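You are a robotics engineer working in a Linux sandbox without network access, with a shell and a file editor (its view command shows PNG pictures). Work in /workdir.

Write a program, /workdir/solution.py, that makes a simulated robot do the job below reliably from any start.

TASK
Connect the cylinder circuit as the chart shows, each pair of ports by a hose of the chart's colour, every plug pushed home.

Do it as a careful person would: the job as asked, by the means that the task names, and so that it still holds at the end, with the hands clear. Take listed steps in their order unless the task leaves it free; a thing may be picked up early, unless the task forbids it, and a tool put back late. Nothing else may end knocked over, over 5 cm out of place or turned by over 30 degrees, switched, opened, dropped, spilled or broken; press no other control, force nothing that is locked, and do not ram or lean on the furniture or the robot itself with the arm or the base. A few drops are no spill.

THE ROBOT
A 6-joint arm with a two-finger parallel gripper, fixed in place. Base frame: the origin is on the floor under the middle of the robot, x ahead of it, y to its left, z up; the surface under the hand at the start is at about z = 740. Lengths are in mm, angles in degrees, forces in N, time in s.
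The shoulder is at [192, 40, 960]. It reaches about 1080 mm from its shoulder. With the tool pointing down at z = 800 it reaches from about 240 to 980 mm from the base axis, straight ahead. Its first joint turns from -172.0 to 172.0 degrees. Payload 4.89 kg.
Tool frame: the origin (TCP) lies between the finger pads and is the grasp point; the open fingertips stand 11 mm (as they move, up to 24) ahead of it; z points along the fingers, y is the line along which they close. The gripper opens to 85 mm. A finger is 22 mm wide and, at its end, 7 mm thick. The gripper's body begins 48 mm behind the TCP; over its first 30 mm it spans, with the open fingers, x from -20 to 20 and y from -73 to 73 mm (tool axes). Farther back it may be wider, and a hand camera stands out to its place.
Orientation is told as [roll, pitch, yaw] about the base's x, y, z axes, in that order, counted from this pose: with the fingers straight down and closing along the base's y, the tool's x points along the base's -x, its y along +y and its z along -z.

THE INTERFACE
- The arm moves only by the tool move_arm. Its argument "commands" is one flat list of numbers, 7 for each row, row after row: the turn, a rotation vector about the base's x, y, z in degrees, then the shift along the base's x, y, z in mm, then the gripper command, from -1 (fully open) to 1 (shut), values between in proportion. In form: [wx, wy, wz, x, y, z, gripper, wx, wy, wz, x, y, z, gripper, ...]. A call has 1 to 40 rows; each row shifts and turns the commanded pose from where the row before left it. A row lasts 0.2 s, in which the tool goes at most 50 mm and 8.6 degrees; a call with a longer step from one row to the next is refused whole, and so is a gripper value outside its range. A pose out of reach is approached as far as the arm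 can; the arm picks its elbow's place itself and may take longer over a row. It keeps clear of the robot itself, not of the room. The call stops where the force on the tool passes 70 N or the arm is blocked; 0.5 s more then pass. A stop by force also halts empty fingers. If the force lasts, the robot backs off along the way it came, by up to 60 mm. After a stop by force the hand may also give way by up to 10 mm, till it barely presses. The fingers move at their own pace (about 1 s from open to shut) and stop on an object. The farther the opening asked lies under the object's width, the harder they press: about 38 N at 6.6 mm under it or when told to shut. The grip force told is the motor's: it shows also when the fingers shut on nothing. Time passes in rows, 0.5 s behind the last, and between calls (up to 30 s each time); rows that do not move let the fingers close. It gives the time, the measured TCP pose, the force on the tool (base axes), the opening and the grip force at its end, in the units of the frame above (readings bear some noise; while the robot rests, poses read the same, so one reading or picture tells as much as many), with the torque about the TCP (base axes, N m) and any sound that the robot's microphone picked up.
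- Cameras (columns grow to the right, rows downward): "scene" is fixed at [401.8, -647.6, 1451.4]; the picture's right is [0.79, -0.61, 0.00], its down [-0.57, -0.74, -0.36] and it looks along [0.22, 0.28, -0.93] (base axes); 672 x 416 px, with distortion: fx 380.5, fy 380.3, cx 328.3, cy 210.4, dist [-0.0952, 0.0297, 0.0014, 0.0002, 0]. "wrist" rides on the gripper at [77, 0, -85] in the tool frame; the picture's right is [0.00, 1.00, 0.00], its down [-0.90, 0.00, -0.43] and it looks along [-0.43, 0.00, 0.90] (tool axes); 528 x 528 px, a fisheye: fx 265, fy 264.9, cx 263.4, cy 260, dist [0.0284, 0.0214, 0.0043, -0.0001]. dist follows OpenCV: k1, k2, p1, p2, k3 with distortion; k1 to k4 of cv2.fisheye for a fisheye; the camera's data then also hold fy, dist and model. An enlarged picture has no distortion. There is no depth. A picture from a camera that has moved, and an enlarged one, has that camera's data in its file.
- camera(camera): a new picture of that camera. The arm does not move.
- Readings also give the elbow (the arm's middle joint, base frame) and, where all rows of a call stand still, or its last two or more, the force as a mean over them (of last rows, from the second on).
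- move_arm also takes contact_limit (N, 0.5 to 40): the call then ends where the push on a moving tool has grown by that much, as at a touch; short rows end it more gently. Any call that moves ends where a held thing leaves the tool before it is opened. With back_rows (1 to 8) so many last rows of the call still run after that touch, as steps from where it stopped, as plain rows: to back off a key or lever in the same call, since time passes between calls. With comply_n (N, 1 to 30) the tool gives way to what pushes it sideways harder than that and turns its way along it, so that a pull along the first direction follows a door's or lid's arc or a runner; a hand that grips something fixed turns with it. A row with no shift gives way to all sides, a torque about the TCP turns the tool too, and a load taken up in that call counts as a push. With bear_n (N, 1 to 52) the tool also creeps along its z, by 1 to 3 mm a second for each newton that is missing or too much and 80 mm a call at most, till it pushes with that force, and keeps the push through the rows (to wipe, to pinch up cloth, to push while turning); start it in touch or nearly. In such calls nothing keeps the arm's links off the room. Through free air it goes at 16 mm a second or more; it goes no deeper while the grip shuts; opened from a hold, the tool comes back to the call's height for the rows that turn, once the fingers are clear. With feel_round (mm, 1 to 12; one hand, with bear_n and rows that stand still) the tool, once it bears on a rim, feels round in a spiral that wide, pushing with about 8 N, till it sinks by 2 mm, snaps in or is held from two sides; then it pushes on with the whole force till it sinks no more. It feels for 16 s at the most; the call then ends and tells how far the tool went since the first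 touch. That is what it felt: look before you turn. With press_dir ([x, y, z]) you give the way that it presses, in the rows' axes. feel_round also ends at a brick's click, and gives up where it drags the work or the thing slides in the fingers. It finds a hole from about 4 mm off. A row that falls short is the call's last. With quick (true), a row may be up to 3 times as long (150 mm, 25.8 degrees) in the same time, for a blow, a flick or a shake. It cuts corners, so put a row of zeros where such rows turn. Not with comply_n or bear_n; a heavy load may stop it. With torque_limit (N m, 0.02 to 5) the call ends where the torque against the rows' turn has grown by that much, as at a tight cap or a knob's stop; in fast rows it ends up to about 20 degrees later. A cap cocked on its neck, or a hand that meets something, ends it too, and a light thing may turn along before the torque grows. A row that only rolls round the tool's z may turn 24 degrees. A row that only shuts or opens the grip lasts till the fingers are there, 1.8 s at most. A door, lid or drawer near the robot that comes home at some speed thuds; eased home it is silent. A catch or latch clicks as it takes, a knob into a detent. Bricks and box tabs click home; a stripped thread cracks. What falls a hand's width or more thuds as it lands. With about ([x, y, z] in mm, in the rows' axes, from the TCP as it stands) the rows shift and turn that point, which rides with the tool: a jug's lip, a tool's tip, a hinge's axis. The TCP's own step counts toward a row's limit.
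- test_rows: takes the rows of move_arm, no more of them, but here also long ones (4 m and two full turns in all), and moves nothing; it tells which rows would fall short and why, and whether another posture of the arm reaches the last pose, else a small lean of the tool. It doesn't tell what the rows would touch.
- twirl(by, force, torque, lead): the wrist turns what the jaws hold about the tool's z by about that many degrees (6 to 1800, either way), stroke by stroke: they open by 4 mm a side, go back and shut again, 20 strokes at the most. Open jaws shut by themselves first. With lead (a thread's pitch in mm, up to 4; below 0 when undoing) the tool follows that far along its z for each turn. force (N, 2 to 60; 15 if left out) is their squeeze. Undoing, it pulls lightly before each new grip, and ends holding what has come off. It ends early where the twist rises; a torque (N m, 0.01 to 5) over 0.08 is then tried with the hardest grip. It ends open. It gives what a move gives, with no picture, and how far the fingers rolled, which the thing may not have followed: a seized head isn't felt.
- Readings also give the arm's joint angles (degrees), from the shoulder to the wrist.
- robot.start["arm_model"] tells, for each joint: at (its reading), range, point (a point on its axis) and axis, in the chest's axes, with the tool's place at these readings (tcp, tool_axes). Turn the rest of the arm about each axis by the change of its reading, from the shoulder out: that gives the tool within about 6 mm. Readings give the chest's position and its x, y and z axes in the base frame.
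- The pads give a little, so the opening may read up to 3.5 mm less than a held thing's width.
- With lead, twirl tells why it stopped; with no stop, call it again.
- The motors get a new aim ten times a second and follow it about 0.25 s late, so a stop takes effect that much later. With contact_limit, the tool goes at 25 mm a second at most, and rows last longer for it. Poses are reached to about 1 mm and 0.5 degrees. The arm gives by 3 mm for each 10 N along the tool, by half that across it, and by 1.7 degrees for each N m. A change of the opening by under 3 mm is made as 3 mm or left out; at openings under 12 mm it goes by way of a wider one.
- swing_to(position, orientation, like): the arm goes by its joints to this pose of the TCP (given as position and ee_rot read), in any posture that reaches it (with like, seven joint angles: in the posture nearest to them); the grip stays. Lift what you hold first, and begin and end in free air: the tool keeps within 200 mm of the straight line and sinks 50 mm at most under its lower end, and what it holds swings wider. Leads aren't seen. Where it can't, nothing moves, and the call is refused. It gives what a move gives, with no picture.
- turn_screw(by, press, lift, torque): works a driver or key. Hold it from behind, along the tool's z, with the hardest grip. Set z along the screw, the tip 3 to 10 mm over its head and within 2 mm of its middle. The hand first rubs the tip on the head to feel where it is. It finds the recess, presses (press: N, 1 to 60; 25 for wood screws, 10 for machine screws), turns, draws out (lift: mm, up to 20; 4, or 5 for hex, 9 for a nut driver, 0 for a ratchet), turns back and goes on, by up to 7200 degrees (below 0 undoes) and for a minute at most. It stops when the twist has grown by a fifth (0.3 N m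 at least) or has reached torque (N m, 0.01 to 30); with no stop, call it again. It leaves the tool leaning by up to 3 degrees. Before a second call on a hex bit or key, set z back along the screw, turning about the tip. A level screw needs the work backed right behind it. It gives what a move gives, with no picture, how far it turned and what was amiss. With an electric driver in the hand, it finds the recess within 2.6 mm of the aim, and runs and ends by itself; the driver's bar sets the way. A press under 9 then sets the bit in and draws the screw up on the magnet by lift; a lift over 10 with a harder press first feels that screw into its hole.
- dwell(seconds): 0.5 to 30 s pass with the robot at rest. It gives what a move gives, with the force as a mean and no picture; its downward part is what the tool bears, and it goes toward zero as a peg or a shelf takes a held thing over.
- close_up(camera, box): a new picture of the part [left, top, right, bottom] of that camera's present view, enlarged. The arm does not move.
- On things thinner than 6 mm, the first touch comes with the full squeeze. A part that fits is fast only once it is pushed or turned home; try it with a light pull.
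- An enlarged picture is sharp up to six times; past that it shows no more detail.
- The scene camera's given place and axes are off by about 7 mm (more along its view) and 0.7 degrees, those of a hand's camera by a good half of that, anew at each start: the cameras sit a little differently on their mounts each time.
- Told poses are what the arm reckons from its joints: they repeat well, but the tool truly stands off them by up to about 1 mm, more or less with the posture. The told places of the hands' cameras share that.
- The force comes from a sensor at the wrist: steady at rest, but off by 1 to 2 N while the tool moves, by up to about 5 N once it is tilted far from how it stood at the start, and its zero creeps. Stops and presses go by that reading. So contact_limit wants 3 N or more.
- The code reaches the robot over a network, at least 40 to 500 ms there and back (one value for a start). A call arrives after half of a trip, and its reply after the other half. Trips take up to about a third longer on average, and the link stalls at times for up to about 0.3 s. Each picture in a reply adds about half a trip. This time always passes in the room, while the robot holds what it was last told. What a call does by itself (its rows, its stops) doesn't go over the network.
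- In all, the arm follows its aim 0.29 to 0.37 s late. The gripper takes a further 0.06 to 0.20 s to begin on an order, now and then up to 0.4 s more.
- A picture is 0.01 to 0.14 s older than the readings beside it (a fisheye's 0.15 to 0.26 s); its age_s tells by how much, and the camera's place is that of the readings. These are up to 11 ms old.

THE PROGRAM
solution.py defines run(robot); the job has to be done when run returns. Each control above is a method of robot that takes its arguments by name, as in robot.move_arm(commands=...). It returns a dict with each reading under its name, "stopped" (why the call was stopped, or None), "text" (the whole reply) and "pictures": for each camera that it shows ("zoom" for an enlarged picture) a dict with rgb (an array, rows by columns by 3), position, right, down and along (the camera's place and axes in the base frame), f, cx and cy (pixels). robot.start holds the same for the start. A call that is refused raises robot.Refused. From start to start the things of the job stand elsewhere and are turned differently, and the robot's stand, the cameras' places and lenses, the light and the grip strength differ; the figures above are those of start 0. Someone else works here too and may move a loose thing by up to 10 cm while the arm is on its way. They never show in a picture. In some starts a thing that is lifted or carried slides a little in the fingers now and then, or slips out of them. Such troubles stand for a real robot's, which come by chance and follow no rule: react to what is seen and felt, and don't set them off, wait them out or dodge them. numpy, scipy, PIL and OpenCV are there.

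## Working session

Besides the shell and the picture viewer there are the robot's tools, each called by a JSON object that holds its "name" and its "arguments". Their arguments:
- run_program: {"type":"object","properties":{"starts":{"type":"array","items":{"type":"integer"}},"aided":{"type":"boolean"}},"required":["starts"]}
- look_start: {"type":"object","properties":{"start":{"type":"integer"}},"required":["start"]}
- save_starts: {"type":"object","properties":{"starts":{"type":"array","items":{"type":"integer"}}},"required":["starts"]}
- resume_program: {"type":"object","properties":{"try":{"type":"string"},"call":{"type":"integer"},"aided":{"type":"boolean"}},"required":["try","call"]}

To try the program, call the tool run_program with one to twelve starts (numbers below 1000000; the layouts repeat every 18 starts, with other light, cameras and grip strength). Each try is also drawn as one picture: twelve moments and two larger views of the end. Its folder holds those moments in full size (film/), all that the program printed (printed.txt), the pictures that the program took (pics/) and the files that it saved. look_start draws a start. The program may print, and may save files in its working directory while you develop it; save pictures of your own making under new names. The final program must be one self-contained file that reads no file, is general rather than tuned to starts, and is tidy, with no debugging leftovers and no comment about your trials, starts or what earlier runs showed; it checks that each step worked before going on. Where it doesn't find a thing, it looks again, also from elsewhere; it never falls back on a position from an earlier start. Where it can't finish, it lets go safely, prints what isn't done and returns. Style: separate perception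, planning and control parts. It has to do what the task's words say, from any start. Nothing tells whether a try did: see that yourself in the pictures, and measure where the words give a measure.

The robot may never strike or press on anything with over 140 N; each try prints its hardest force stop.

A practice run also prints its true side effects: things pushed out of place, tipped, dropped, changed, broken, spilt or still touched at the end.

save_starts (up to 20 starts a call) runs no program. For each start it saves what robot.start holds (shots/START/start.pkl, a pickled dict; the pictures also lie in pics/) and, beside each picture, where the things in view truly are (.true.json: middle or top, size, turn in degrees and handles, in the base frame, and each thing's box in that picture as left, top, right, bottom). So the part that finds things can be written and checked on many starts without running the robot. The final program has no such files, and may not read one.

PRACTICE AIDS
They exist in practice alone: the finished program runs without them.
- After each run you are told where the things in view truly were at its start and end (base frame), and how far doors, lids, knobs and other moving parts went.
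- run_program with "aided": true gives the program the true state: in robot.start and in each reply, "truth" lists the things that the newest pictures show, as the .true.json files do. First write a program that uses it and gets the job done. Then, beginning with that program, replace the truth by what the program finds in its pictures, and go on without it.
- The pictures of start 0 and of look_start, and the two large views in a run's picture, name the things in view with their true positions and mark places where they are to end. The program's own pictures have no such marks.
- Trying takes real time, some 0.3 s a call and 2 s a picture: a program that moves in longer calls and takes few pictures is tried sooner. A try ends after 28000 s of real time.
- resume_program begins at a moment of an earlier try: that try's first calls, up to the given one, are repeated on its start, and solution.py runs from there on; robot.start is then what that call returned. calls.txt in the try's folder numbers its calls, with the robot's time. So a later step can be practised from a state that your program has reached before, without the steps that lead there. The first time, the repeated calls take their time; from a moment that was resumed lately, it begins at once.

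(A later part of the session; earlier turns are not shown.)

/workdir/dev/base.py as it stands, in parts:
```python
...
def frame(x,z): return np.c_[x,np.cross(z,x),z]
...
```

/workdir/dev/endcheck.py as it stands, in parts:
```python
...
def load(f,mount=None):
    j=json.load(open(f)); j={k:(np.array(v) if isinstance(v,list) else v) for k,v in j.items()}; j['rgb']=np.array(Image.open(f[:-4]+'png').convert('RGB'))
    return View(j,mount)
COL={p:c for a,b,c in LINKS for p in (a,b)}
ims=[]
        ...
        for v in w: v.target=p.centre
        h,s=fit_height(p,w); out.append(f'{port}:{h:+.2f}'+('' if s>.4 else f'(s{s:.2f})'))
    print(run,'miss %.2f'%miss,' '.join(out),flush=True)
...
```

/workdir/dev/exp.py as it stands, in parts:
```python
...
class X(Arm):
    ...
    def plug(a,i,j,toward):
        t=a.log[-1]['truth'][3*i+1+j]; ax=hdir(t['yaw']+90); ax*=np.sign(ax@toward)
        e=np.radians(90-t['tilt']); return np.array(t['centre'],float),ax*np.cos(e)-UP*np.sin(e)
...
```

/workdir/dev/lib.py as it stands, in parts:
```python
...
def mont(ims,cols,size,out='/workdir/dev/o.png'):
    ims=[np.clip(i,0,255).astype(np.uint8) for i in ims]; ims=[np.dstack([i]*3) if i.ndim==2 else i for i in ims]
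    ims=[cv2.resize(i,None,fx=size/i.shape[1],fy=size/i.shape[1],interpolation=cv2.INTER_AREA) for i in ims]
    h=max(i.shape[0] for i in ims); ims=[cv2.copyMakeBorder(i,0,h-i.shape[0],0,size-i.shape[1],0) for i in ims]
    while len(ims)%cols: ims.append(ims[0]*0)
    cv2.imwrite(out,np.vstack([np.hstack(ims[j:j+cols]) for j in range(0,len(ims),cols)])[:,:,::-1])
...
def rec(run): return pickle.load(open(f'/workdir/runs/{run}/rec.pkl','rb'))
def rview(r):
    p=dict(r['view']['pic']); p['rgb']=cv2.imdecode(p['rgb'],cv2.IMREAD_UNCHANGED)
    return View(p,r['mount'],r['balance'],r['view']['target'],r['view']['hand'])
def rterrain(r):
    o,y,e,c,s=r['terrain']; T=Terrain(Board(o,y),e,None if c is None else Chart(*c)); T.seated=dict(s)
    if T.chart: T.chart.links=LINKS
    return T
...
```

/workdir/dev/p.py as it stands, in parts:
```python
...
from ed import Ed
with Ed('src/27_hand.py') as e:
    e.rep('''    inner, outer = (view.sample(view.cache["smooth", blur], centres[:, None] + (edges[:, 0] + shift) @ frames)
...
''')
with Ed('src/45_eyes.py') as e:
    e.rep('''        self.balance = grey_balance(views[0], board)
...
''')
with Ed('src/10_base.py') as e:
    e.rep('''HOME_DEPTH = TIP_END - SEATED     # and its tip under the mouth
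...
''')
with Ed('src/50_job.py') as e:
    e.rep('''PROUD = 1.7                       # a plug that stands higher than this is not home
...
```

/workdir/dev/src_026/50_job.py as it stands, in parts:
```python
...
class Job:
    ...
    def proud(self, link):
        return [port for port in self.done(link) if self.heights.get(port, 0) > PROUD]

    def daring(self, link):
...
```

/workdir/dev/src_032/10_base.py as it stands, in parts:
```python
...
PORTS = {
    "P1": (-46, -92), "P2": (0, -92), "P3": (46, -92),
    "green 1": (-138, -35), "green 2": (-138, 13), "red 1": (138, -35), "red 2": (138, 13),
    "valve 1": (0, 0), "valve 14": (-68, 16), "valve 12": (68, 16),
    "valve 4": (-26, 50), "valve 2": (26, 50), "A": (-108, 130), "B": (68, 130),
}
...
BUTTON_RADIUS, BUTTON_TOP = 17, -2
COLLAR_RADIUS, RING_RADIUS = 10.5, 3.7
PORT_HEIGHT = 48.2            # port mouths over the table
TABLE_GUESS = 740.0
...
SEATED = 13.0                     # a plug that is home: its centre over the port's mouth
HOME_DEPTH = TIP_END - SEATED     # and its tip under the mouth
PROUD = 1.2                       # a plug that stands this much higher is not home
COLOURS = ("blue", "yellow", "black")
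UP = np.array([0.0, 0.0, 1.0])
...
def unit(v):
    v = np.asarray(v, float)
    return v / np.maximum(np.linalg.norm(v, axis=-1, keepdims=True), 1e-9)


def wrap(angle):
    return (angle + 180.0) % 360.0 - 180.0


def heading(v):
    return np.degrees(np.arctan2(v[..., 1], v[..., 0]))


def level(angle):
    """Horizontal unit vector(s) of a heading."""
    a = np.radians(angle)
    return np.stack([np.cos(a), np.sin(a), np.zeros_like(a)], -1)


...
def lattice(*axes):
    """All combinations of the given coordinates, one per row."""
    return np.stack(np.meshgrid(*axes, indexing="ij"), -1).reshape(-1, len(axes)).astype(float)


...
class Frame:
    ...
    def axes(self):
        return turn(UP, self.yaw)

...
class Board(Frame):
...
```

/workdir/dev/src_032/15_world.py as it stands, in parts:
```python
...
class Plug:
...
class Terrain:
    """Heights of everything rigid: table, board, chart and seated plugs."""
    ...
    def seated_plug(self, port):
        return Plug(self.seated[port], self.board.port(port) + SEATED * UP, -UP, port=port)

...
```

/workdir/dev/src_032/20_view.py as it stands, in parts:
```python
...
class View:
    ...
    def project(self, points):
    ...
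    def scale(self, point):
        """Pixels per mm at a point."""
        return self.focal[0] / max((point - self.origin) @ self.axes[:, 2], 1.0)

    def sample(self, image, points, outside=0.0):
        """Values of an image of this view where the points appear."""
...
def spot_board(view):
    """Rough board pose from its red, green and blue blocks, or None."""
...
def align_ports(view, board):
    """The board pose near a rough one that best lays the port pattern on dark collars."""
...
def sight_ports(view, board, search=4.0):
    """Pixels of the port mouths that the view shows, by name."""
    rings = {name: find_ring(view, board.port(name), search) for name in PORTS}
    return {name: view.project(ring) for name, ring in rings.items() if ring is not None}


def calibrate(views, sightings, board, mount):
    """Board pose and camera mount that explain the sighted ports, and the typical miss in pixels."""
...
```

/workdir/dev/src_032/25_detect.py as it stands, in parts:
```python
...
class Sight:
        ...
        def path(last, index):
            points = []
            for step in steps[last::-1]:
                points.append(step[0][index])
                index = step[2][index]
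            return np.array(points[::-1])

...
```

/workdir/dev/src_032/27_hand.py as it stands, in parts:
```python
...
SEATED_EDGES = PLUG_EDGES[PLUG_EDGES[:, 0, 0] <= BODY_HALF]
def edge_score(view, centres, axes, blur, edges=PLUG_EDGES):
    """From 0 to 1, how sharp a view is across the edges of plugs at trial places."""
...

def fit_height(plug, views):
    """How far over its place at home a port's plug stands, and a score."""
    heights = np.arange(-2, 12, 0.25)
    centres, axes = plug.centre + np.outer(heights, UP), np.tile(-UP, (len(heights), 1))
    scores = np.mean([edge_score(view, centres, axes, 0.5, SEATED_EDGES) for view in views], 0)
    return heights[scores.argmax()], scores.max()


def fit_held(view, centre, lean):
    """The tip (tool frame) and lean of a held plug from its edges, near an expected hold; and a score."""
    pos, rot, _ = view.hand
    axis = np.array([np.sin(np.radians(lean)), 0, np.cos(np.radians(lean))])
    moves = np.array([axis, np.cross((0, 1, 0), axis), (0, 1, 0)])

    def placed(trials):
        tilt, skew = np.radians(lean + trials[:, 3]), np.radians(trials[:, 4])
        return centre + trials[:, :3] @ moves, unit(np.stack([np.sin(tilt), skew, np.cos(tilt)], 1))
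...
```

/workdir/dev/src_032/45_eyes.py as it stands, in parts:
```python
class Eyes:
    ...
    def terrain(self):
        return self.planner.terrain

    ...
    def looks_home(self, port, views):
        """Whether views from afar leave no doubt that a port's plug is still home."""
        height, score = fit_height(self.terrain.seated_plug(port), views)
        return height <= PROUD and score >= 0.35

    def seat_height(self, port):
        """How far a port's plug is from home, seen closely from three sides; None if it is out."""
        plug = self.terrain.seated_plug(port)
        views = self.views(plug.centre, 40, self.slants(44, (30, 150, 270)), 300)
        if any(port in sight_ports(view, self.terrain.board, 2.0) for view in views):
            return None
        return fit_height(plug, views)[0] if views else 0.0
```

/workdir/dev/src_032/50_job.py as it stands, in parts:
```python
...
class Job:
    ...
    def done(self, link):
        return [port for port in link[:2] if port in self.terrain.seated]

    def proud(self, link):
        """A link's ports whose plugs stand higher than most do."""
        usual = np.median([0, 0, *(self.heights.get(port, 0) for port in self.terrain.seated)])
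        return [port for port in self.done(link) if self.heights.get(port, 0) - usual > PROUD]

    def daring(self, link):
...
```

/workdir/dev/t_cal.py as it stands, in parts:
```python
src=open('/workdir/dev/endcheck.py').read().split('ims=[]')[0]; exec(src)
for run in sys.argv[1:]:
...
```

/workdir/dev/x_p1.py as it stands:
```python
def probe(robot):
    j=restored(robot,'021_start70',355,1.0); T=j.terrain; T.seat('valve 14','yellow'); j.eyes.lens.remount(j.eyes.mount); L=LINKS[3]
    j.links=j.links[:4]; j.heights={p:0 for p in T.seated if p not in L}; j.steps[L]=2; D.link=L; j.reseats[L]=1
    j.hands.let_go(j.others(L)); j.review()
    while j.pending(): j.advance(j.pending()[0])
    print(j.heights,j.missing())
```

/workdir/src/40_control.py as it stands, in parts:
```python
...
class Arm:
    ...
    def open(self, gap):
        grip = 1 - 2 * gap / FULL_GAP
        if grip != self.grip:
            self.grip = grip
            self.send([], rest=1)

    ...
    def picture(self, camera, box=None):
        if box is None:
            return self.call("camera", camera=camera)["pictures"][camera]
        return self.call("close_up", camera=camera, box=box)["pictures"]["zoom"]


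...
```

View /workdir/runs/032_start119/film.png

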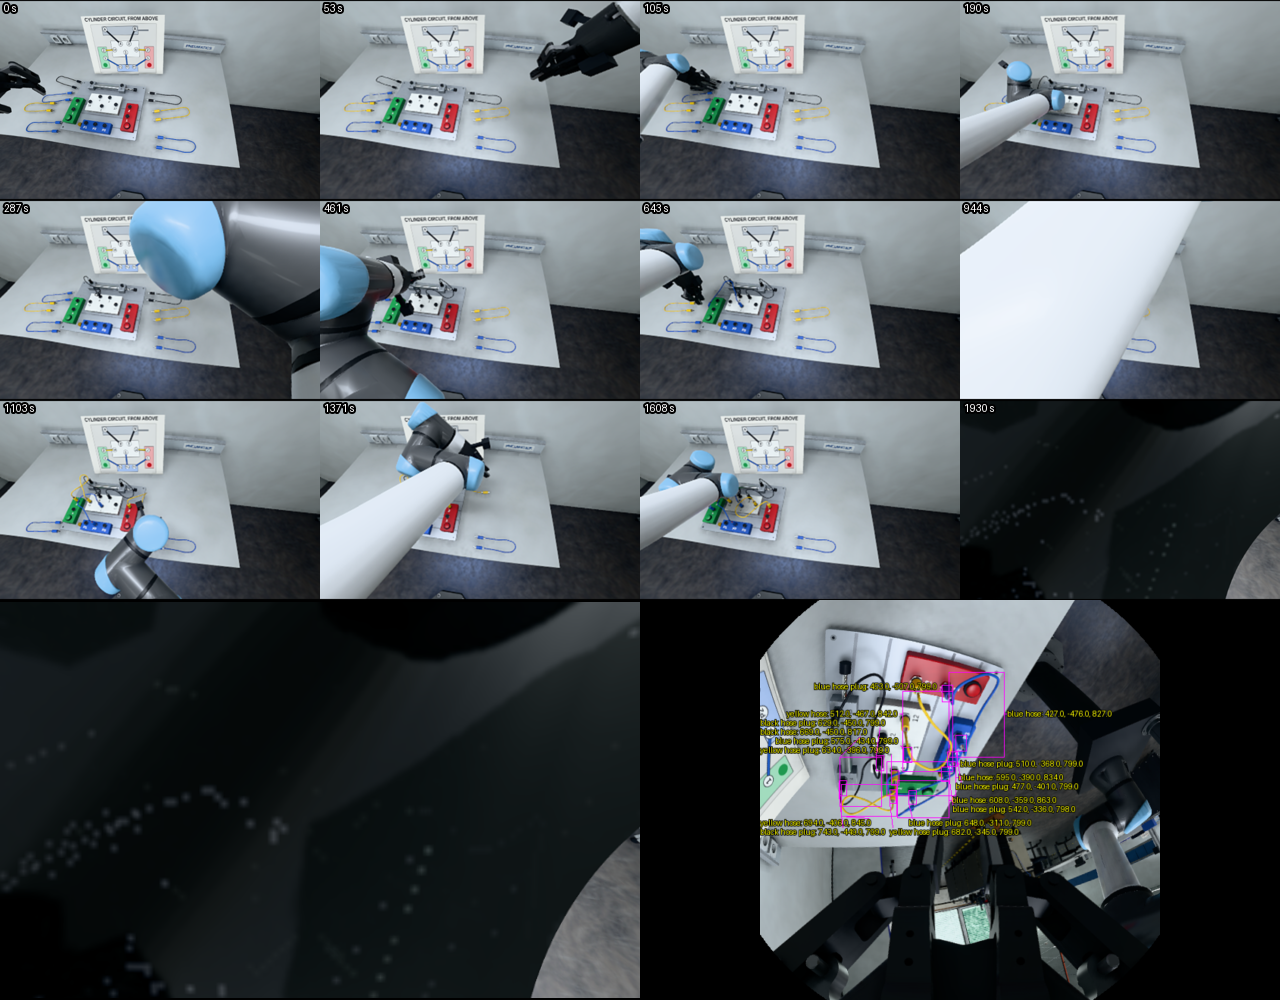

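```bash
cd /workdir; cat > dev/mk_close.py <<'E'
# collects all close looks of the given runs into dev/close.pkl
src=open('/workdir/dev/endcheck.py').read().split('ims=[]')[0]; exec(src)
from multiprocessing import Pool
def one(run):
    fs=sorted(glob.glob(f'/workdir/runs/{run}/pics/*_zoom.json'),key=lambda f:int(os.path.basename(f).split('_')[0]))
    vs=[load(f) for f in fs[:5]]
    board=next(filter(None,(spot_board(v) for v in vs))); board=align_ports(vs[0],board)
    seen=[sight_ports(v,align_ports(v,board)) for v in vs]; mount=np.zeros(6)
    for _ in range(2):
        board,mount,miss=calibrate(vs,seen,board,mount); seen=[sight_ports(v,board,2.0) for v in vs]
    T=Terrain(board,(-200,0)); T.seated=dict(COL); V=[]
    for f in fs:
        v=load(f,mount); v.rgb=None; v.picture['rgb']=None; V.append(v)
    out=[]
    for port in PORTS:
        p=T.seated_plug(port)
        def aimed(v):
            x,y=v.project(p.centre); return (p.centre-v.origin)@v.axes[:,2]>0 and abs(x-v.width/2)<45 and abs(y-v.height/2)<45 and v.scale(p.centre)>2.5
        for i in [i for i in range(len(V)-2) if all(aimed(v) for v in V[i:i+3])]:
            out.append((run,port,fs[i:i+3],board.origin,board.yaw,mount))
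    return out
with Pool(4) as p: R=sum(p.map(one,sys.argv[1:]),[])
pickle.dump(R,open('/workdir/dev/close.pkl','wb')); print(len(R))
E
nproc; python3 dev/mk_close.py $(cd runs; ls -d 026_* 027_* 032_*)
cat > dev/t_nut.py <<'E'
src=open('/workdir/dev/endcheck.py').read().split('ims=[]')[0]; exec(src)
R=pickle.load(open('/workdir/dev/close.pkl','rb')); rng=np.random.default_rng(1); ims=[]
pick=[r for r in R if r[0]=='032_start122' and r[1]=='A'][:1]+[R[i] for i in rng.choice(len(R),7,replace=False)]
for run,port,fs,o,y,m in pick:
    b=Board(o,y)
    for f in fs:
        v=load(f,m); c=b.port(port); across=unit(np.cross(UP,v.origin-c)); ray=unit(v.origin-c); up=np.cross(ray,across)
        g=lattice(np.arange(26,-22,-.18),np.arange(-24,24,.18)); pts=(c+g[:,:1]*up+g[:,1:]*across).reshape(267,267,3)
        im=(255*(np.clip(v.sample(v.rgb,pts),0,255)/255)**.6).astype(np.uint8); cv2.putText(im,'%s %s %d'%(run[9:],port,wrap(heading(ray)-y)),(3,14),0,.5,(255,0,0),1); ims.append(im)
mont(ims,6,267)
E
python3 dev/t_nut.py
```

```text
2
527
```

View /workdir/dev/o.png

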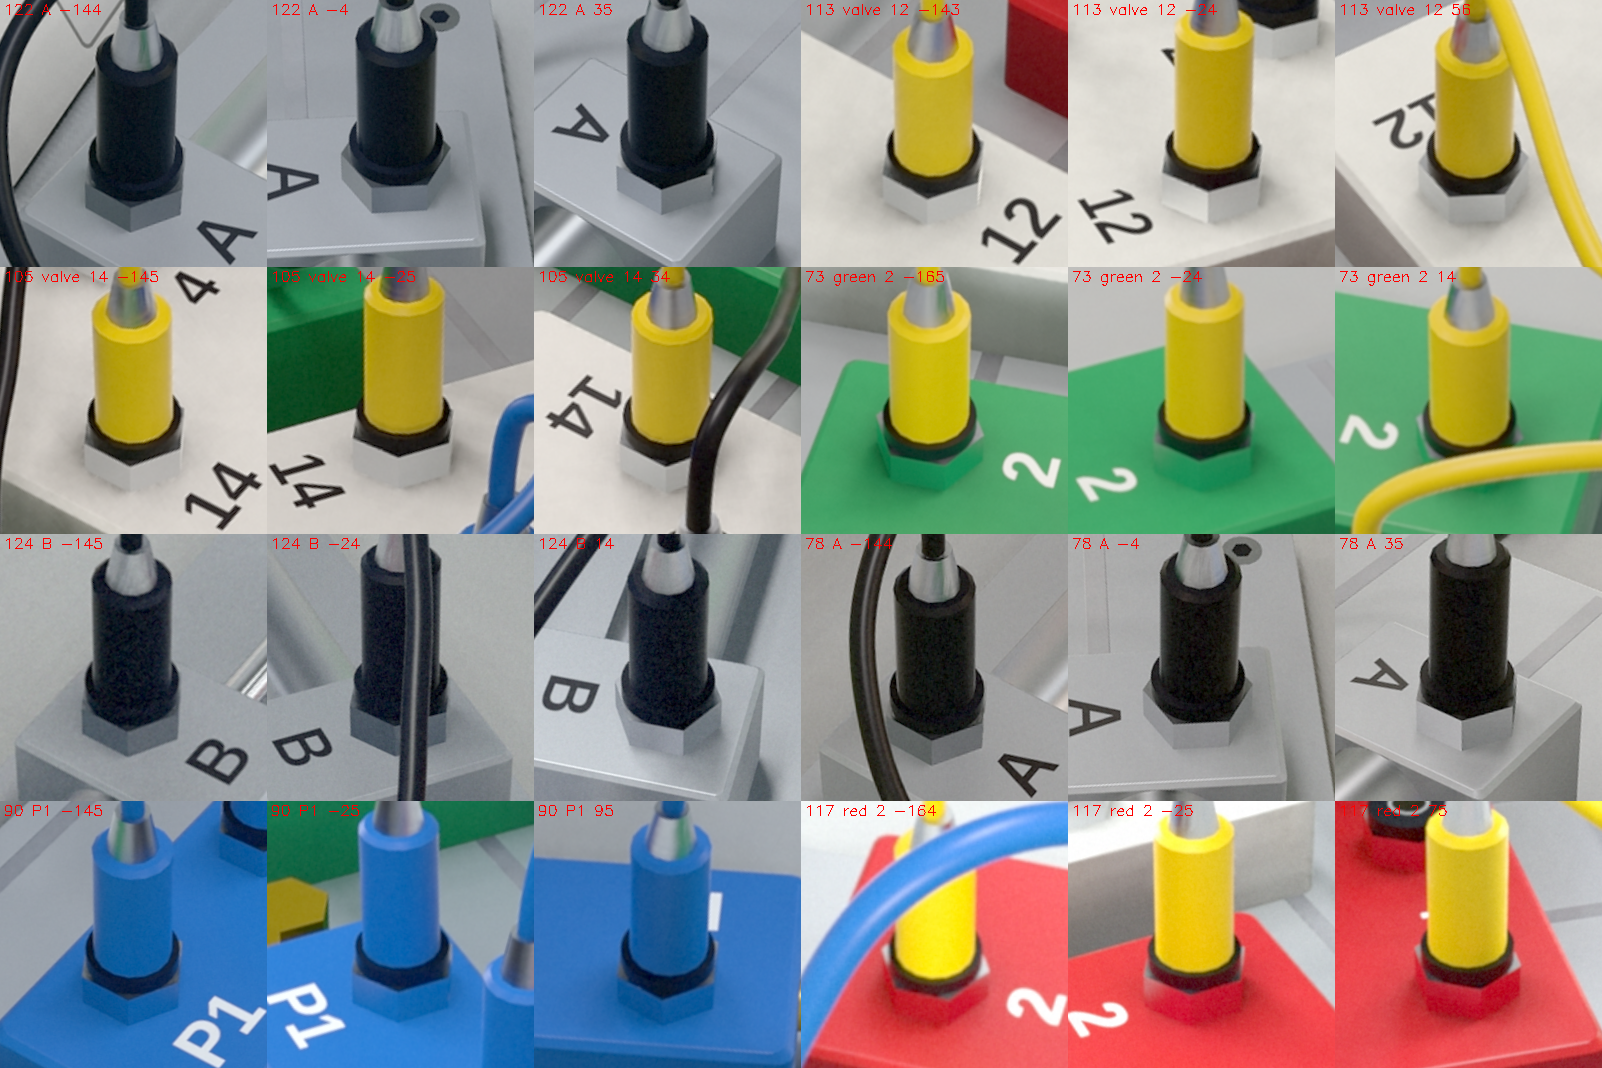

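```bash
cd /workdir; cat > dev/t_nut2.py <<'E'
src=open('/workdir/dev/endcheck.py').read().split('ims=[]')[0]; exec(src)
R=pickle.load(open('/workdir/dev/close.pkl','rb')); rng=np.random.default_rng(1)
def nut_edges(bearing,apo,depth):
    faces=wrap(np.arange(0,360,60)-bearing); faces=faces[np.abs(faces)<65]
    pts=np.concatenate([apo*level(f)+np.outer(np.linspace(-4,4,7),level(f+90)) for f in faces])
    return np.array([[(SEATED+depth,x,y),(1,0,0)] for x,y,_ in pts])
apos,deps=np.arange(7.5,10.1,.25),np.arange(2,8.1,.25); acc={1:0,-1:0}; n=0
for i in rng.choice(len(R),40,replace=False):
    run,port,fs,o,y,m=R[i]; b=Board(o,y); c=b.port(port)+SEATED*UP
    for f in fs:
        v=load(f,m); v.target=c; ray=v.origin-c; across=unit(np.cross(UP,ray))
        g=lattice(np.arange(-2.5,2.6,.25),np.arange(-2,2.1,.25)); C=c+g[:,:1]*UP+g[:,1:]*across; A=np.tile(-UP,(len(C),1))
        s=edge_score(v,C,A,.5,SEATED_EDGES)
        if s.max()<.55: continue
        c0=C[s.argmax()][None]; n+=1
        for sg in acc: acc[sg]=acc[sg]+np.array([[edge_score(v,c0,A[:1],.5,nut_edges(sg*(heading(ray)-y),a,d))[0] for d in deps] for a in apos])
for sg in acc:
    M=acc[sg]/n; print(sg,n,[(a,deps[r.argmax()],round(r.max(),3)) for a,r in zip(apos,M)])
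E
python3 dev/t_nut2.py | sed 's/np.float[0-9]*//g'
```

```text
1 118 [((7.5), (4.25), (0.648)), ((7.75), (4.0), (0.648)), ((8.0), (3.5), (0.646)), ((8.25), (3.25), (0.643)), ((8.5), (3.0), (0.639)), ((8.75), (2.75), (0.633)), ((9.0), (2.5), (0.626)), ((9.25), (2.25), (0.618)), ((9.5), (2.0), (0.609)), ((9.75), (2.0), (0.591)), ((10.0), (2.0), (0.558))]
-1 118 [((7.5), (4.25), (0.689)), ((7.75), (4.0), (0.691)), ((8.0), (3.75), (0.69)), ((8.25), (3.5), (0.688)), ((8.5), (3.0), (0.687)), ((8.75), (2.75), (0.684)), ((9.0), (2.5), (0.679)), ((9.25), (2.25), (0.672)), ((9.5), (2.0), (0.662)), ((9.75), (2.0), (0.637)), ((10.0), (2.0), (0.588))]
```

```bash
cd /workdir; cp src/27_hand.py dev/27_old.py; python3 - <<'E'
p='src/27_hand.py'; s=open(p).read()
i=s.index('def fit_height'); j=s.index('def fit_held')
new='''def nut_edges(bearing):
    """The near top edges of the nut under a seated plug, seen from a heading in the board's frame."""
    faces = [face for face in wrap(bearing + np.arange(0, 360, 60)) if abs(face) < 65]
    points = np.concatenate([NUT_FLAT * level(f) + np.outer(np.linspace(-4, 4, 7), level(f + 90)) for f in faces])
    return np.array([[(SEATED - NUT_TOP, x, y), (1, 0, 0)] for x, y, _ in points])


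def fit_height(plug, views, board):
    """How far over its place at home a port's plug stands, and a score. The port's nut is the datum in each view."""
    heights, slips = np.arange(-2, 12, 0.25), lattice(np.arange(-3, 3.1, 0.25), np.arange(-2, 2.1, 0.25))
    sides = SEATED_EDGES[SEATED_EDGES[:, 1, 2] == 1]

    def score(view, centres, edges):
        return edge_score(view, centres, np.tile(-UP, (len(centres), 1)), 0.5, edges)

    def scores_in(view):
        ray = view.origin - plug.centre
        homes = plug.centre + slips @ [UP, unit(np.cross(UP, ray))]
        match = score(view, homes, np.concatenate([nut_edges(heading(ray) - board.yaw), sides]))
        home = homes[np.argmax(match - 0.008 * np.sum(slips ** 2, 1))]
        return score(view, home + np.outer(heights, UP), SEATED_EDGES)

    scores = np.mean([scores_in(view) for view in views], 0)
    return heights[scores.argmax()], scores.max()


'''
open(p,'w').write(s[:i]+new+s[j:])
p='src/10_base.py'; s=open(p).read()
old='COLLAR_RADIUS, RING_RADIUS = 10.5, 3.7\n'; assert old in s
open(p,'w').write(s.replace(old,old+"NUT_FLAT, NUT_TOP = 8.2, -3.5     # the hexagon under a port's collar: from its axis to a face, and its w\n"))
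p='src/45_eyes.py'; s=open(p).read()
s=s.replace('fit_height(self.terrain.seated_plug(port), views)','fit_height(self.terrain.seated_plug(port), views, self.terrain.board)').replace('fit_height(plug, views)[0]','fit_height(plug, views, self.terrain.board)[0]'); open(p,'w').write(s)
E
cat > dev/t_nut3.py <<'E'
src=open('/workdir/dev/endcheck.py').read().split('ims=[]')[0]; exec(src)
from multiprocessing import Pool
o=open('/workdir/dev/27_old.py').read(); exec(o[o.index('def fit_height'):o.index('def fit_held')].replace('fit_height','old_height'))
R=pickle.load(open('/workdir/dev/close.pkl','rb'))
def one(r):
    run,port,fs,o,y,m=r; b=Board(o,y); p=Plug(COL[port],b.port(port)+SEATED*UP,-UP); vs=[load(f,m) for f in fs]
    for v in vs: v.target=p.centre
    return (*old_height(p,vs),*fit_height(p,vs,b))
with Pool(2) as P: D=np.array(P.map(one,R))
print(np.percentile(D,[0,1,5,25,50,75,95,99,100],axis=0)); print(D.std(0))
for i in np.argsort(-np.maximum(D[:,0],D[:,2]))[:22]: print(R[i][:2],os.path.basename(R[i][2][0]),D[i])
print()
for i in np.argsort(D[:,2])[:6]: print(R[i][:2],os.path.basename(R[i][2][0]),D[i])
for port in PORTS: d=D[[r[1]==port for r in R]]; print(port,d[:,2].mean().round(2),d[:,2].std().round(2),end='; ')
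E
time python3 dev/t_nut3.py
```

```text
[[-2.    0.41 -0.75  0.5 ]
 [-1.19  0.45 -0.5   0.53]
 [-0.75  0.48 -0.25  0.55]
 [-0.5   0.55 -0.25  0.59]
 [-0.25  0.58  0.    0.63]
 [ 0.    0.62  0.    0.66]
 [ 0.25  0.67  0.25  0.7 ]
 [ 1.25  0.69  0.75  0.71]
 [ 3.5   0.7   3.5   0.72]]
[0.46 0.06 0.3  0.04]
('027_start101', 'valve 12') 524_zoom.json [3.5  0.55 3.5  0.66]
('027_start105', 'green 2') 394_zoom.json [2.5  0.67 2.5  0.65]
('027_start106', 'valve 14') 431_zoom.json [0.25 0.47 2.25 0.57]
('032_start122', 'A') 153_zoom.json [1.75 0.48 0.   0.58]
('032_start122', 'A') 199_zoom.json [1.75 0.47 0.   0.58]
('032_start122', 'A') 352_zoom.json [1.5  0.44 0.   0.58]
('026_start78', 'A') 124_zoom.json [1.25 0.51 0.25 0.58]
('026_start79', 'valve 12') 504_zoom.json [1.   0.61 1.25 0.69]
('027_start102', 'red 2') 481_zoom.json [1.25 0.62 0.75 0.64]
('027_start106', 'valve 1') 339_zoom.json [0.75 0.57 1.25 0.58]
('032_start113', 'A') 131_zoom.json [1.   0.53 0.   0.56]
('026_start87', 'valve 2') 225_zoom.json [0.25 0.51 0.75 0.57]
('032_start124', 'red 2') 590_zoom.json [0.75 0.62 0.75 0.64]
('027_start104', 'valve 4') 157_zoom.json [0.75 0.53 0.25 0.56]
('026_start77', 'valve 14') 396_zoom.json [0.75 0.53 0.25 0.63]
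('032_start111', 'A') 131_zoom.json [0.5  0.54 0.25 0.58]
('027_start98', 'A') 125_zoom.json [0.5  0.45 0.25 0.58]
('027_start97', 'valve 2') 267_zoom.json [0.5  0.54 0.25 0.56]
('027_start95', 'P3') 643_zoom.json [0.5  0.57 0.5  0.62]
('026_start89', 'valve 2') 231_zoom.json [0.5  0.45 0.25 0.57]
('027_start105', 'P1') 604_zoom.json [0.5  0.55 0.   0.59]
('027_start105', 'P2') 306_zoom.json [0.5  0.54 0.25 0.58]

('026_start83', 'green 2') 475_zoom.json [-0.5   0.58 -0.75  0.63]
('032_start111', 'valve 2') 308_zoom.json [ 0.25  0.54 -0.75  0.54]
('027_start100', 'red 2') 480_zoom.json [-0.5   0.65 -0.75  0.66]
('026_start77', 'red 1') 718_zoom.json [ 0.25  0.57 -0.5   0.59]
('032_start109', 'valve 12') 502_zoom.json [-0.25  0.68 -0.5   0.67]
('032_start111', 'valve 2') 750_zoom.json [-0.5  0.5 -0.5  0.5]
P1 -0.1 0.18; P2 -0.11 0.16; P3 -0.06 0.21; green 1 -0.08 0.14; green 2 -0.09 0.49; red 1 -0.12 0.15; red 2 -0.08 0.25; valve 1 0.02 0.25; valve 14 0.01 0.42; valve 12 0.07 0.62; valve 4 0.09 0.13; valve 2 0.05 0.26; A 0.01 0.15; B 0.01 0.09; 
real	0m21.530s
user	0m34.528s
sys	0m5.782s
```

```bash
cd /workdir; python3 - <<'E'
s=open('dev/t_nut.py').read()
i=s.index('pick='); j=s.index('for run,port')
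s=s[:i]+"pick=[next(r for r in R if r[0].endswith(a) and r[1]==b) for a,b in (('t106','valve 14'),('t101','valve 12'),('t105','green 2'),('t106','valve 1'),('t79','valve 12'),('t124','red 2'))]\n"+s[j:]
s=s.replace("cv2.putText(im,'%s %s %d'%(run[9:],port,wrap(heading(ray)-y))","v.target=c+SEATED*UP; cv2.putText(im,'%s %s %.2f %.2f'%(run[9:],port,*fit_height(Plug('x',v.target,-UP),[v],b))")
open('dev/t_nut4.py','w').write(s)
E
python3 dev/t_nut4.py
```

```text
(no output)
```

View /workdir/dev/o.png

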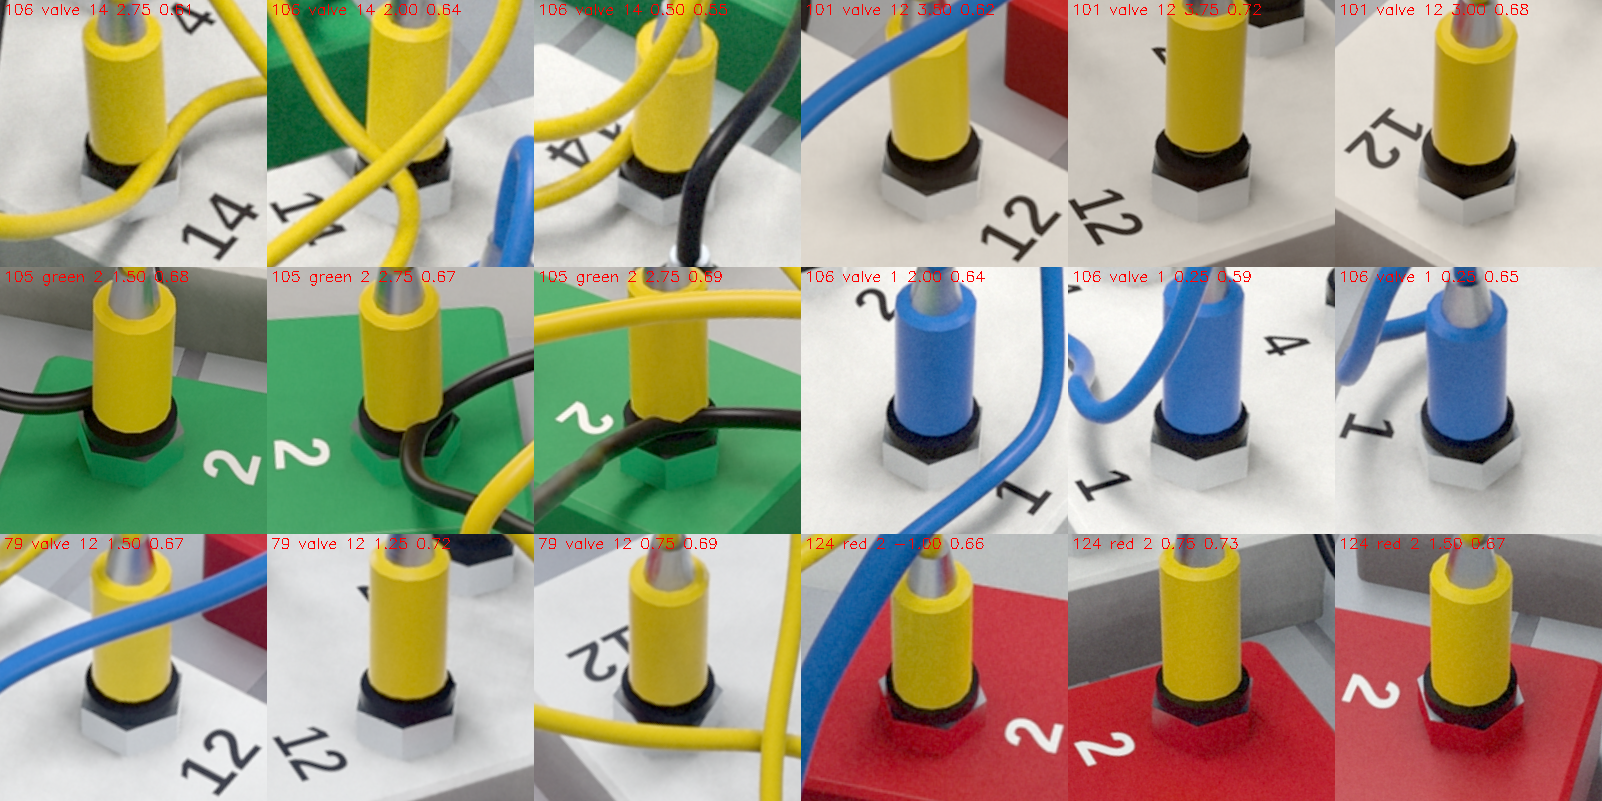

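```bash
cd /workdir; cat > dev/t_nut5.py <<'E'
src=open('/workdir/dev/endcheck.py').read().split('ims=[]')[0]; exec(src)
from multiprocessing import Pool
o=open('/workdir/dev/27_old.py').read(); exec(o[o.index('def fit_height'):o.index('def fit_held')].replace('fit_height','old_height'))
R=pickle.load(open('/workdir/dev/close.pkl','rb'))
def meas(p,vs,b):
    each=[fit_height(p,[v],b)[0] for v in vs]
    return (fit_height(p,vs,b)[0],np.median(each),np.mean(each),*each)
def one(r):
    run,port,fs,o,y,m=r; b=Board(o,y); p=Plug(COL[port],b.port(port)+SEATED*UP,-UP); vs=[load(f,m) for f in fs]
    for v in vs: v.target=p.centre
    return meas(p,vs,b)
with Pool(2) as P: D=np.array(P.map(one,R))
print(np.percentile(D,[0,1,5,25,50,75,95,99,100],axis=0))
for i in np.argsort(-D[:,:3].max(1))[:16]: print(R[i][:2],os.path.basename(R[i][2][0]),D[i])
for run in ('023_start70','024_start70','025_start70','026_start77'):
    X=[x for x in rec(run) if x['tag']=='view' and x['radius']==40]
    for i in range(0,len(X)-2,3):
        vs=[rview(r) for r in X[i:i+3]]; T=rterrain(X[i]); port=min(PORTS,key=lambda k:np.linalg.norm(T.board.port(k)-vs[0].target))
        if port=='valve 14': p=Plug('x',T.board.port(port)+SEATED*UP,-UP); print(run,X[i]['call'],old_height(p,vs)[0],np.array(meas(p,vs,T.board)))
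# far views
F=[]
for run in sorted(glob.glob('/workdir/runs/026_*'))+['021_start70']:
    run=os.path.basename(run); X=[x for x in rec(run) if x['tag']=='view' and x['radius']==185][-3:]; vs=[rview(r) for r in X]; T=rterrain(X[0])
    for port in T.seated:
        p=T.seated_plug(port); F.append((*old_height(p,vs),*fit_height(p,vs,T.board)))
        if run=='021_start70' and port=='valve 14': print('pinched, far',np.array(F.pop()),np.array(meas(p,vs,T.board)))
print(np.percentile(F,[0,1,5,25,50,75,95,99,100],axis=0))
E
python3 dev/t_nut5.py
```

```text
[[-0.75 -1.   -0.83 -1.5  -1.   -2.  ]
 [-0.5  -0.5  -0.58 -0.94 -0.75 -1.44]
 [-0.25 -0.25 -0.33 -0.5  -0.5  -0.75]
 [-0.25 -0.25 -0.17 -0.25 -0.25 -0.25]
 [ 0.    0.   -0.08  0.    0.    0.  ]
 [ 0.    0.    0.04  0.25  0.    0.  ]
 [ 0.25  0.25  0.33  0.75  0.5   0.75]
 [ 0.75  0.75  0.73  1.25  0.94  1.5 ]
 [ 3.5   3.5   3.42  3.5   3.75  3.  ]]
('027_start101', 'valve 12') 524_zoom.json [3.5  3.5  3.42 3.5  3.75 3.  ]
('027_start105', 'green 2') 394_zoom.json [2.5  2.75 2.33 1.5  2.75 2.75]
('027_start106', 'valve 14') 431_zoom.json [2.25 2.   1.75 2.75 2.   0.5 ]
('026_start79', 'valve 12') 504_zoom.json [1.25 1.25 1.17 1.5  1.25 0.75]
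('027_start106', 'valve 1') 339_zoom.json [1.25 0.25 0.83 2.   0.25 0.25]
('032_start114', 'valve 2') 262_zoom.json [0.5  1.   0.67 0.   1.   1.  ]
('027_start102', 'red 2') 481_zoom.json [ 0.75  0.75  0.58 -0.5   0.75  1.5 ]
('026_start87', 'valve 2') 225_zoom.json [0.75 0.75 0.75 0.5  0.75 1.  ]
('027_start104', 'valve 4') 157_zoom.json [ 0.25  0.75  0.17  1.    0.75 -1.25]
('032_start124', 'red 2') 590_zoom.json [ 0.75  0.75  0.42 -1.    0.75  1.5 ]
('026_start85', 'valve 12') 556_zoom.json [0.5  0.5  0.67 0.   0.5  1.5 ]
('027_start102', 'green 1') 602_zoom.json [0.25 0.25 0.58 0.   0.25 1.5 ]
('026_start79', 'valve 4') 135_zoom.json [ 0.25  0.5   0.    0.5   0.5  -1.  ]
('026_start79', 'P3') 787_zoom.json [ 0.5   0.   -0.17  0.    0.75 -1.25]
('026_start88', 'valve 14') 557_zoom.json [0.25 0.5  0.33 0.5  0.5  0.  ]
('026_start79', 'P1') 680_zoom.json [ 0.5   0.5   0.17  0.5   0.5  -0.5 ]
023_start70 52 2.0 [2.25 2.25 2.33 2.5  2.25 2.25]
024_start70 17 2.0 [2.25 2.25 2.33 2.75 2.25 2.  ]
024_start70 50 -0.25 [ 0.   -0.25 -0.17  0.   -0.25 -0.25]
025_start70 17 2.0 [2.25 2.25 2.25 2.5  2.25 2.  ]
025_start70 74 -0.75 [ 0.   -0.25 -0.17  0.25 -0.5  -0.25]
026_start77 349 1.5 [ 0.25  0.    0.08  0.75  0.   -0.5 ]
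026_start77 382 0.0 [-0.5  -0.5  -0.5  -0.25 -0.75 -0.5 ]
026_start77 639 -0.25 [-0.25 -0.25 -0.17 -0.25  0.   -0.25]
pinched, far [0.   0.42 0.5  0.46] [0.5  1.25 2.42 5.75 1.25 0.25]
[[-2.    0.33 -2.    0.34]
 [-2.    0.34 -2.    0.34]
 [-1.5   0.37 -1.5   0.37]
 [-1.    0.41 -1.    0.41]
 [-0.5   0.43 -0.5   0.44]
 [-0.25  0.46 -0.25  0.47]
 [ 0.5   0.51  0.25  0.52]
 [ 0.8   0.53  0.3   0.54]
 [ 1.    0.54  0.75  0.54]]
```

```bash
cd /workdir; python3 - <<'E'
def sub(p,old,new):
    s=open(p).read(); assert s.count(old)==1,(p,old); open(p,'w').write(s.replace(old,new))
sub('src/50_job.py','''        """A link's ports whose plugs stand higher than most do."""
        usual = np.median([0, 0, *(self.heights.get(port, 0) for port in self.terrain.seated)])
        return [port for port in self.done(link) if self.heights.get(port, 0) - usual > PROUD]
''','''        return [port for port in self.done(link) if self.heights.get(port, 0) > PROUD]
''')
sub('src/10_base.py','PROUD = 1.2 ','PROUD = 1.0 ')
sub('src/45_eyes.py','''        """How far a port's plug is from home, seen closely from three sides; None if it is out."""
        plug = self.terrain.seated_plug(port)
''','''        """How far a port's plug is from home, on average over three sides as it may lean; None if it is out."""
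        plug, board = self.terrain.seated_plug(port), self.terrain.board
''')
sub('src/45_eyes.py','''        if any(port in sight_ports(view, self.terrain.board, 2.0) for view in views):
            return None
        return fit_height(plug, views, self.terrain.board)[0] if views else 0.0
''','''        if any(port in sight_ports(view, board, 2.0) for view in views):
            return None
        return np.mean([fit_height(plug, [view], board)[0] for view in views] or [0])
''')
sub('dev/endcheck.py',"h,s=fit_height(p,w); out.append(f'{port}:{h:+.2f}'+('' if s>.4 else f'(s{s:.2f})'))","h,s=np.mean([fit_height(p,[v],board) for v in w],0); out.append(f'{port}:{h:+.1f}'+('' if s>.4 else f'(s{s:.2f})')+('' if len(idx)==1 else '(looks: '+' '.join('%.1f'%np.mean([(setattr(v,'target',p.centre),fit_height(p,[v],board)[0])[1] for v in V[i:i+3]]) for i in idx)+')'))")
E
python3 dev/build.py; python3 dev/lint.py; diff runs/032_start126/solution.py solution.py; cp -r src dev/src_033; python3 dev/endcheck.py $(cd runs; ls -d 032_*)
```

```text
2137 lines
42a43
> NUT_FLAT, NUT_TOP = 8.2, -3.5     # the hexagon under a port's collar: from its axis to a face, and its w
53c54
< PROUD = 1.2                       # a plug that stands this much higher is not home
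---
> PROUD = 1.0                       # a plug that stands this much higher is not home
833,837c834,856
< def fit_height(plug, views):
<     """How far over its place at home a port's plug stands, and a score."""
<     heights = np.arange(-2, 12, 0.25)
<     centres, axes = plug.centre + np.outer(heights, UP), np.tile(-UP, (len(heights), 1))
<     scores = np.mean([edge_score(view, centres, axes, 0.5, SEATED_EDGES) for view in views], 0)
---
> def nut_edges(bearing):
>     """The near top edges of the nut under a seated plug, seen from a heading in the board's frame."""
>     faces = [face for face in wrap(bearing + np.arange(0, 360, 60)) if abs(face) < 65]
>     points = np.concatenate([NUT_FLAT * level(f) + np.outer(np.linspace(-4, 4, 7), level(f + 90)) for f in faces])
>     return np.array([[(SEATED - NUT_TOP, x, y), (1, 0, 0)] for x, y, _ in points])
> 
> 
> def fit_height(plug, views, board):
>     """How far over its place at home a port's plug stands, and a score. The port's nut is the datum in each view."""
>     heights, slips = np.arange(-2, 12, 0.25), lattice(np.arange(-3, 3.1, 0.25), np.arange(-2, 2.1, 0.25))
>     sides = SEATED_EDGES[SEATED_EDGES[:, 1, 2] == 1]
> 
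>     def score(view, centres, edges):
>         return edge_score(view, centres, np.tile(-UP, (len(centres), 1)), 0.5, edges)
> 
>     def scores_in(view):
>         ray = view.origin - plug.centre
>         homes = plug.centre + slips @ [UP, unit(np.cross(UP, ray))]
>         match = score(view, homes, np.concatenate([nut_edges(heading(ray) - board.yaw), sides]))
>         home = homes[np.argmax(match - 0.008 * np.sum(slips ** 2, 1))]
>         return score(view, home + np.outer(heights, UP), SEATED_EDGES)
> 
>     scores = np.mean([scores_in(view) for view in views], 0)
1783c1802
<         height, score = fit_height(self.terrain.seated_plug(port), views)
---
>         height, score = fit_height(self.terrain.seated_plug(port), views, self.terrain.board)
1787,1788c1806,1807
<         """How far a port's plug is from home, seen closely from three sides; None if it is out."""
<         plug = self.terrain.seated_plug(port)
---
>         """How far a port's plug is from home, on average over three sides as it may lean; None if it is out."""
>         plug, board = self.terrain.seated_plug(port), self.terrain.board
1790c1809
<         if any(port in sight_ports(view, self.terrain.board, 2.0) for view in views):
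---
>         if any(port in sight_ports(view, board, 2.0) for view in views):
1792c1811
<         return fit_height(plug, views)[0] if views else 0.0
---
>         return np.mean([fit_height(plug, [view], board)[0] for view in views] or [0])
1849,1851c1868
<         """A link's ports whose plugs stand higher than most do."""
<         usual = np.median([0, 0, *(self.heights.get(port, 0) for port in self.terrain.seated)])
<         return [port for port in self.done(link) if self.heights.get(port, 0) - usual > PROUD]
---
>         return [port for port in self.done(link) if self.heights.get(port, 0) > PROUD]
032_start109 miss 0.14 P1:-0.2 P2:+0.0 P3:-0.1 green 1:-0.2 green 2:+0.0 red 1:-0.2 red 2:-0.2 valve 1:-0.1 valve 14:-0.2 valve 12:-0.5 valve 4:+0.0 valve 2:+0.2(looks: 0.2 0.2) A:+0.0 B:+0.0
032_start111 miss 0.09 P1:-0.2 P2:-0.3 P3:-0.2 green 1:-0.3 green 2:-0.2 red 1:-0.1 red 2:-0.3 valve 1:-0.1 valve 14:-0.2 valve 12:-0.2 valve 4:-0.1(looks: -0.1 -0.1) valve 2:-0.8(looks: -0.2 -0.8) A:+0.1 B:+0.0
032_start113 miss 0.22 P1:+0.0 P2:-0.2 P3:-0.1 green 1:-0.2 green 2:+0.3 red 1:+0.0 red 2:+0.2 valve 1:+0.1 valve 14:-0.4 valve 12:-0.1 valve 4:+0.3 valve 2:-0.2 A:+0.2 B:+0.1
032_start114 miss 0.08 P1:-0.2 P2:+0.0 P3:-0.1 green 1:-0.2 green 2:-0.3 red 1:-0.1 red 2:-0.2 valve 1:-0.1 valve 14:+0.0 valve 12:-0.3 valve 4:+0.1 valve 2:+0.7 A:-0.1 B:+0.1
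032_start115 miss 0.08 P1:-0.2 P2:-0.2 P3:-0.2 green 1:+0.0 green 2:+0.2 red 1:-0.2 red 2:-0.2 valve 1:+0.1 valve 14:-0.2 valve 12:-0.3 valve 4:+0.2 valve 2:+0.0 A:+0.0 B:+0.0
032_start117 miss 0.15 P1:-0.2 P2:-0.2 P3:+0.0 green 1:-0.1 green 2:-0.4 red 1:-0.2 red 2:-0.5 valve 1:-0.1 valve 14:-0.2 valve 12:-0.2 valve 4:+0.2 valve 2:+0.2 A:-0.2 B:-0.1
032_start119 miss 0.10 P1:-0.2 P2:-0.2 P3:-0.2 green 1:+0.2 green 2:+0.0 red 1:+0.0 red 2:-0.1 valve 1:+0.2 valve 14:-0.1 valve 12:+0.0 valve 4:+0.0 valve 2:+0.4 A:-0.2 B:+0.0
032_start121 miss 0.15 P1:+0.0 P2:+0.0 P3:+0.0 green 1:-0.2 green 2:-0.5 red 1:-0.2 red 2:-0.1 valve 1:-0.2 valve 14:-0.2 valve 12:+0.0 valve 4:+0.1 valve 2:+0.0 A:-0.1 B:+0.2
032_start122 miss 0.15 P1:-0.1 P2:+0.0 P3:-0.1 green 1:+0.0 green 2:-0.1 red 1:-0.1 red 2:-0.2 valve 1:-0.1 valve 14:-0.2 valve 12:-0.1 valve 4:+0.1 valve 2:+0.1 A:+0.1(looks: 0.0 0.0 0.1) B:+0.0
032_start124 miss 0.06 P1:-0.1 P2:-0.1 P3:-0.1 green 1:+0.0 green 2:-0.3 red 1:-0.2 red 2:+0.4 valve 1:-0.1 valve 14:-0.2 valve 12:-0.1 valve 4:+0.2 valve 2:-0.1 A:+0.1 B:-0.1
032_start125 miss 0.08 P1:-0.1 P2:-0.2 P3:-0.1 green 1:-0.1 green 2:-0.2 red 1:-0.1 red 2:-0.1 valve 1:+0.0 valve 14:+0.0 valve 12:+0.0 valve 4:+0.1 valve 2:+0.2 A:+0.0 B:+0.0
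032_start126 miss 0.11 P1:-0.1 P2:-0.2 P3:-0.2 green 1:+0.0 green 2:-0.2 red 1:-0.2 red 2:-0.1 valve 1:+0.0 valve 14:+0.2 valve 12:+0.0 valve 4:+0.0 valve 2:+0.0 A:-0.2 B:+0.0
```

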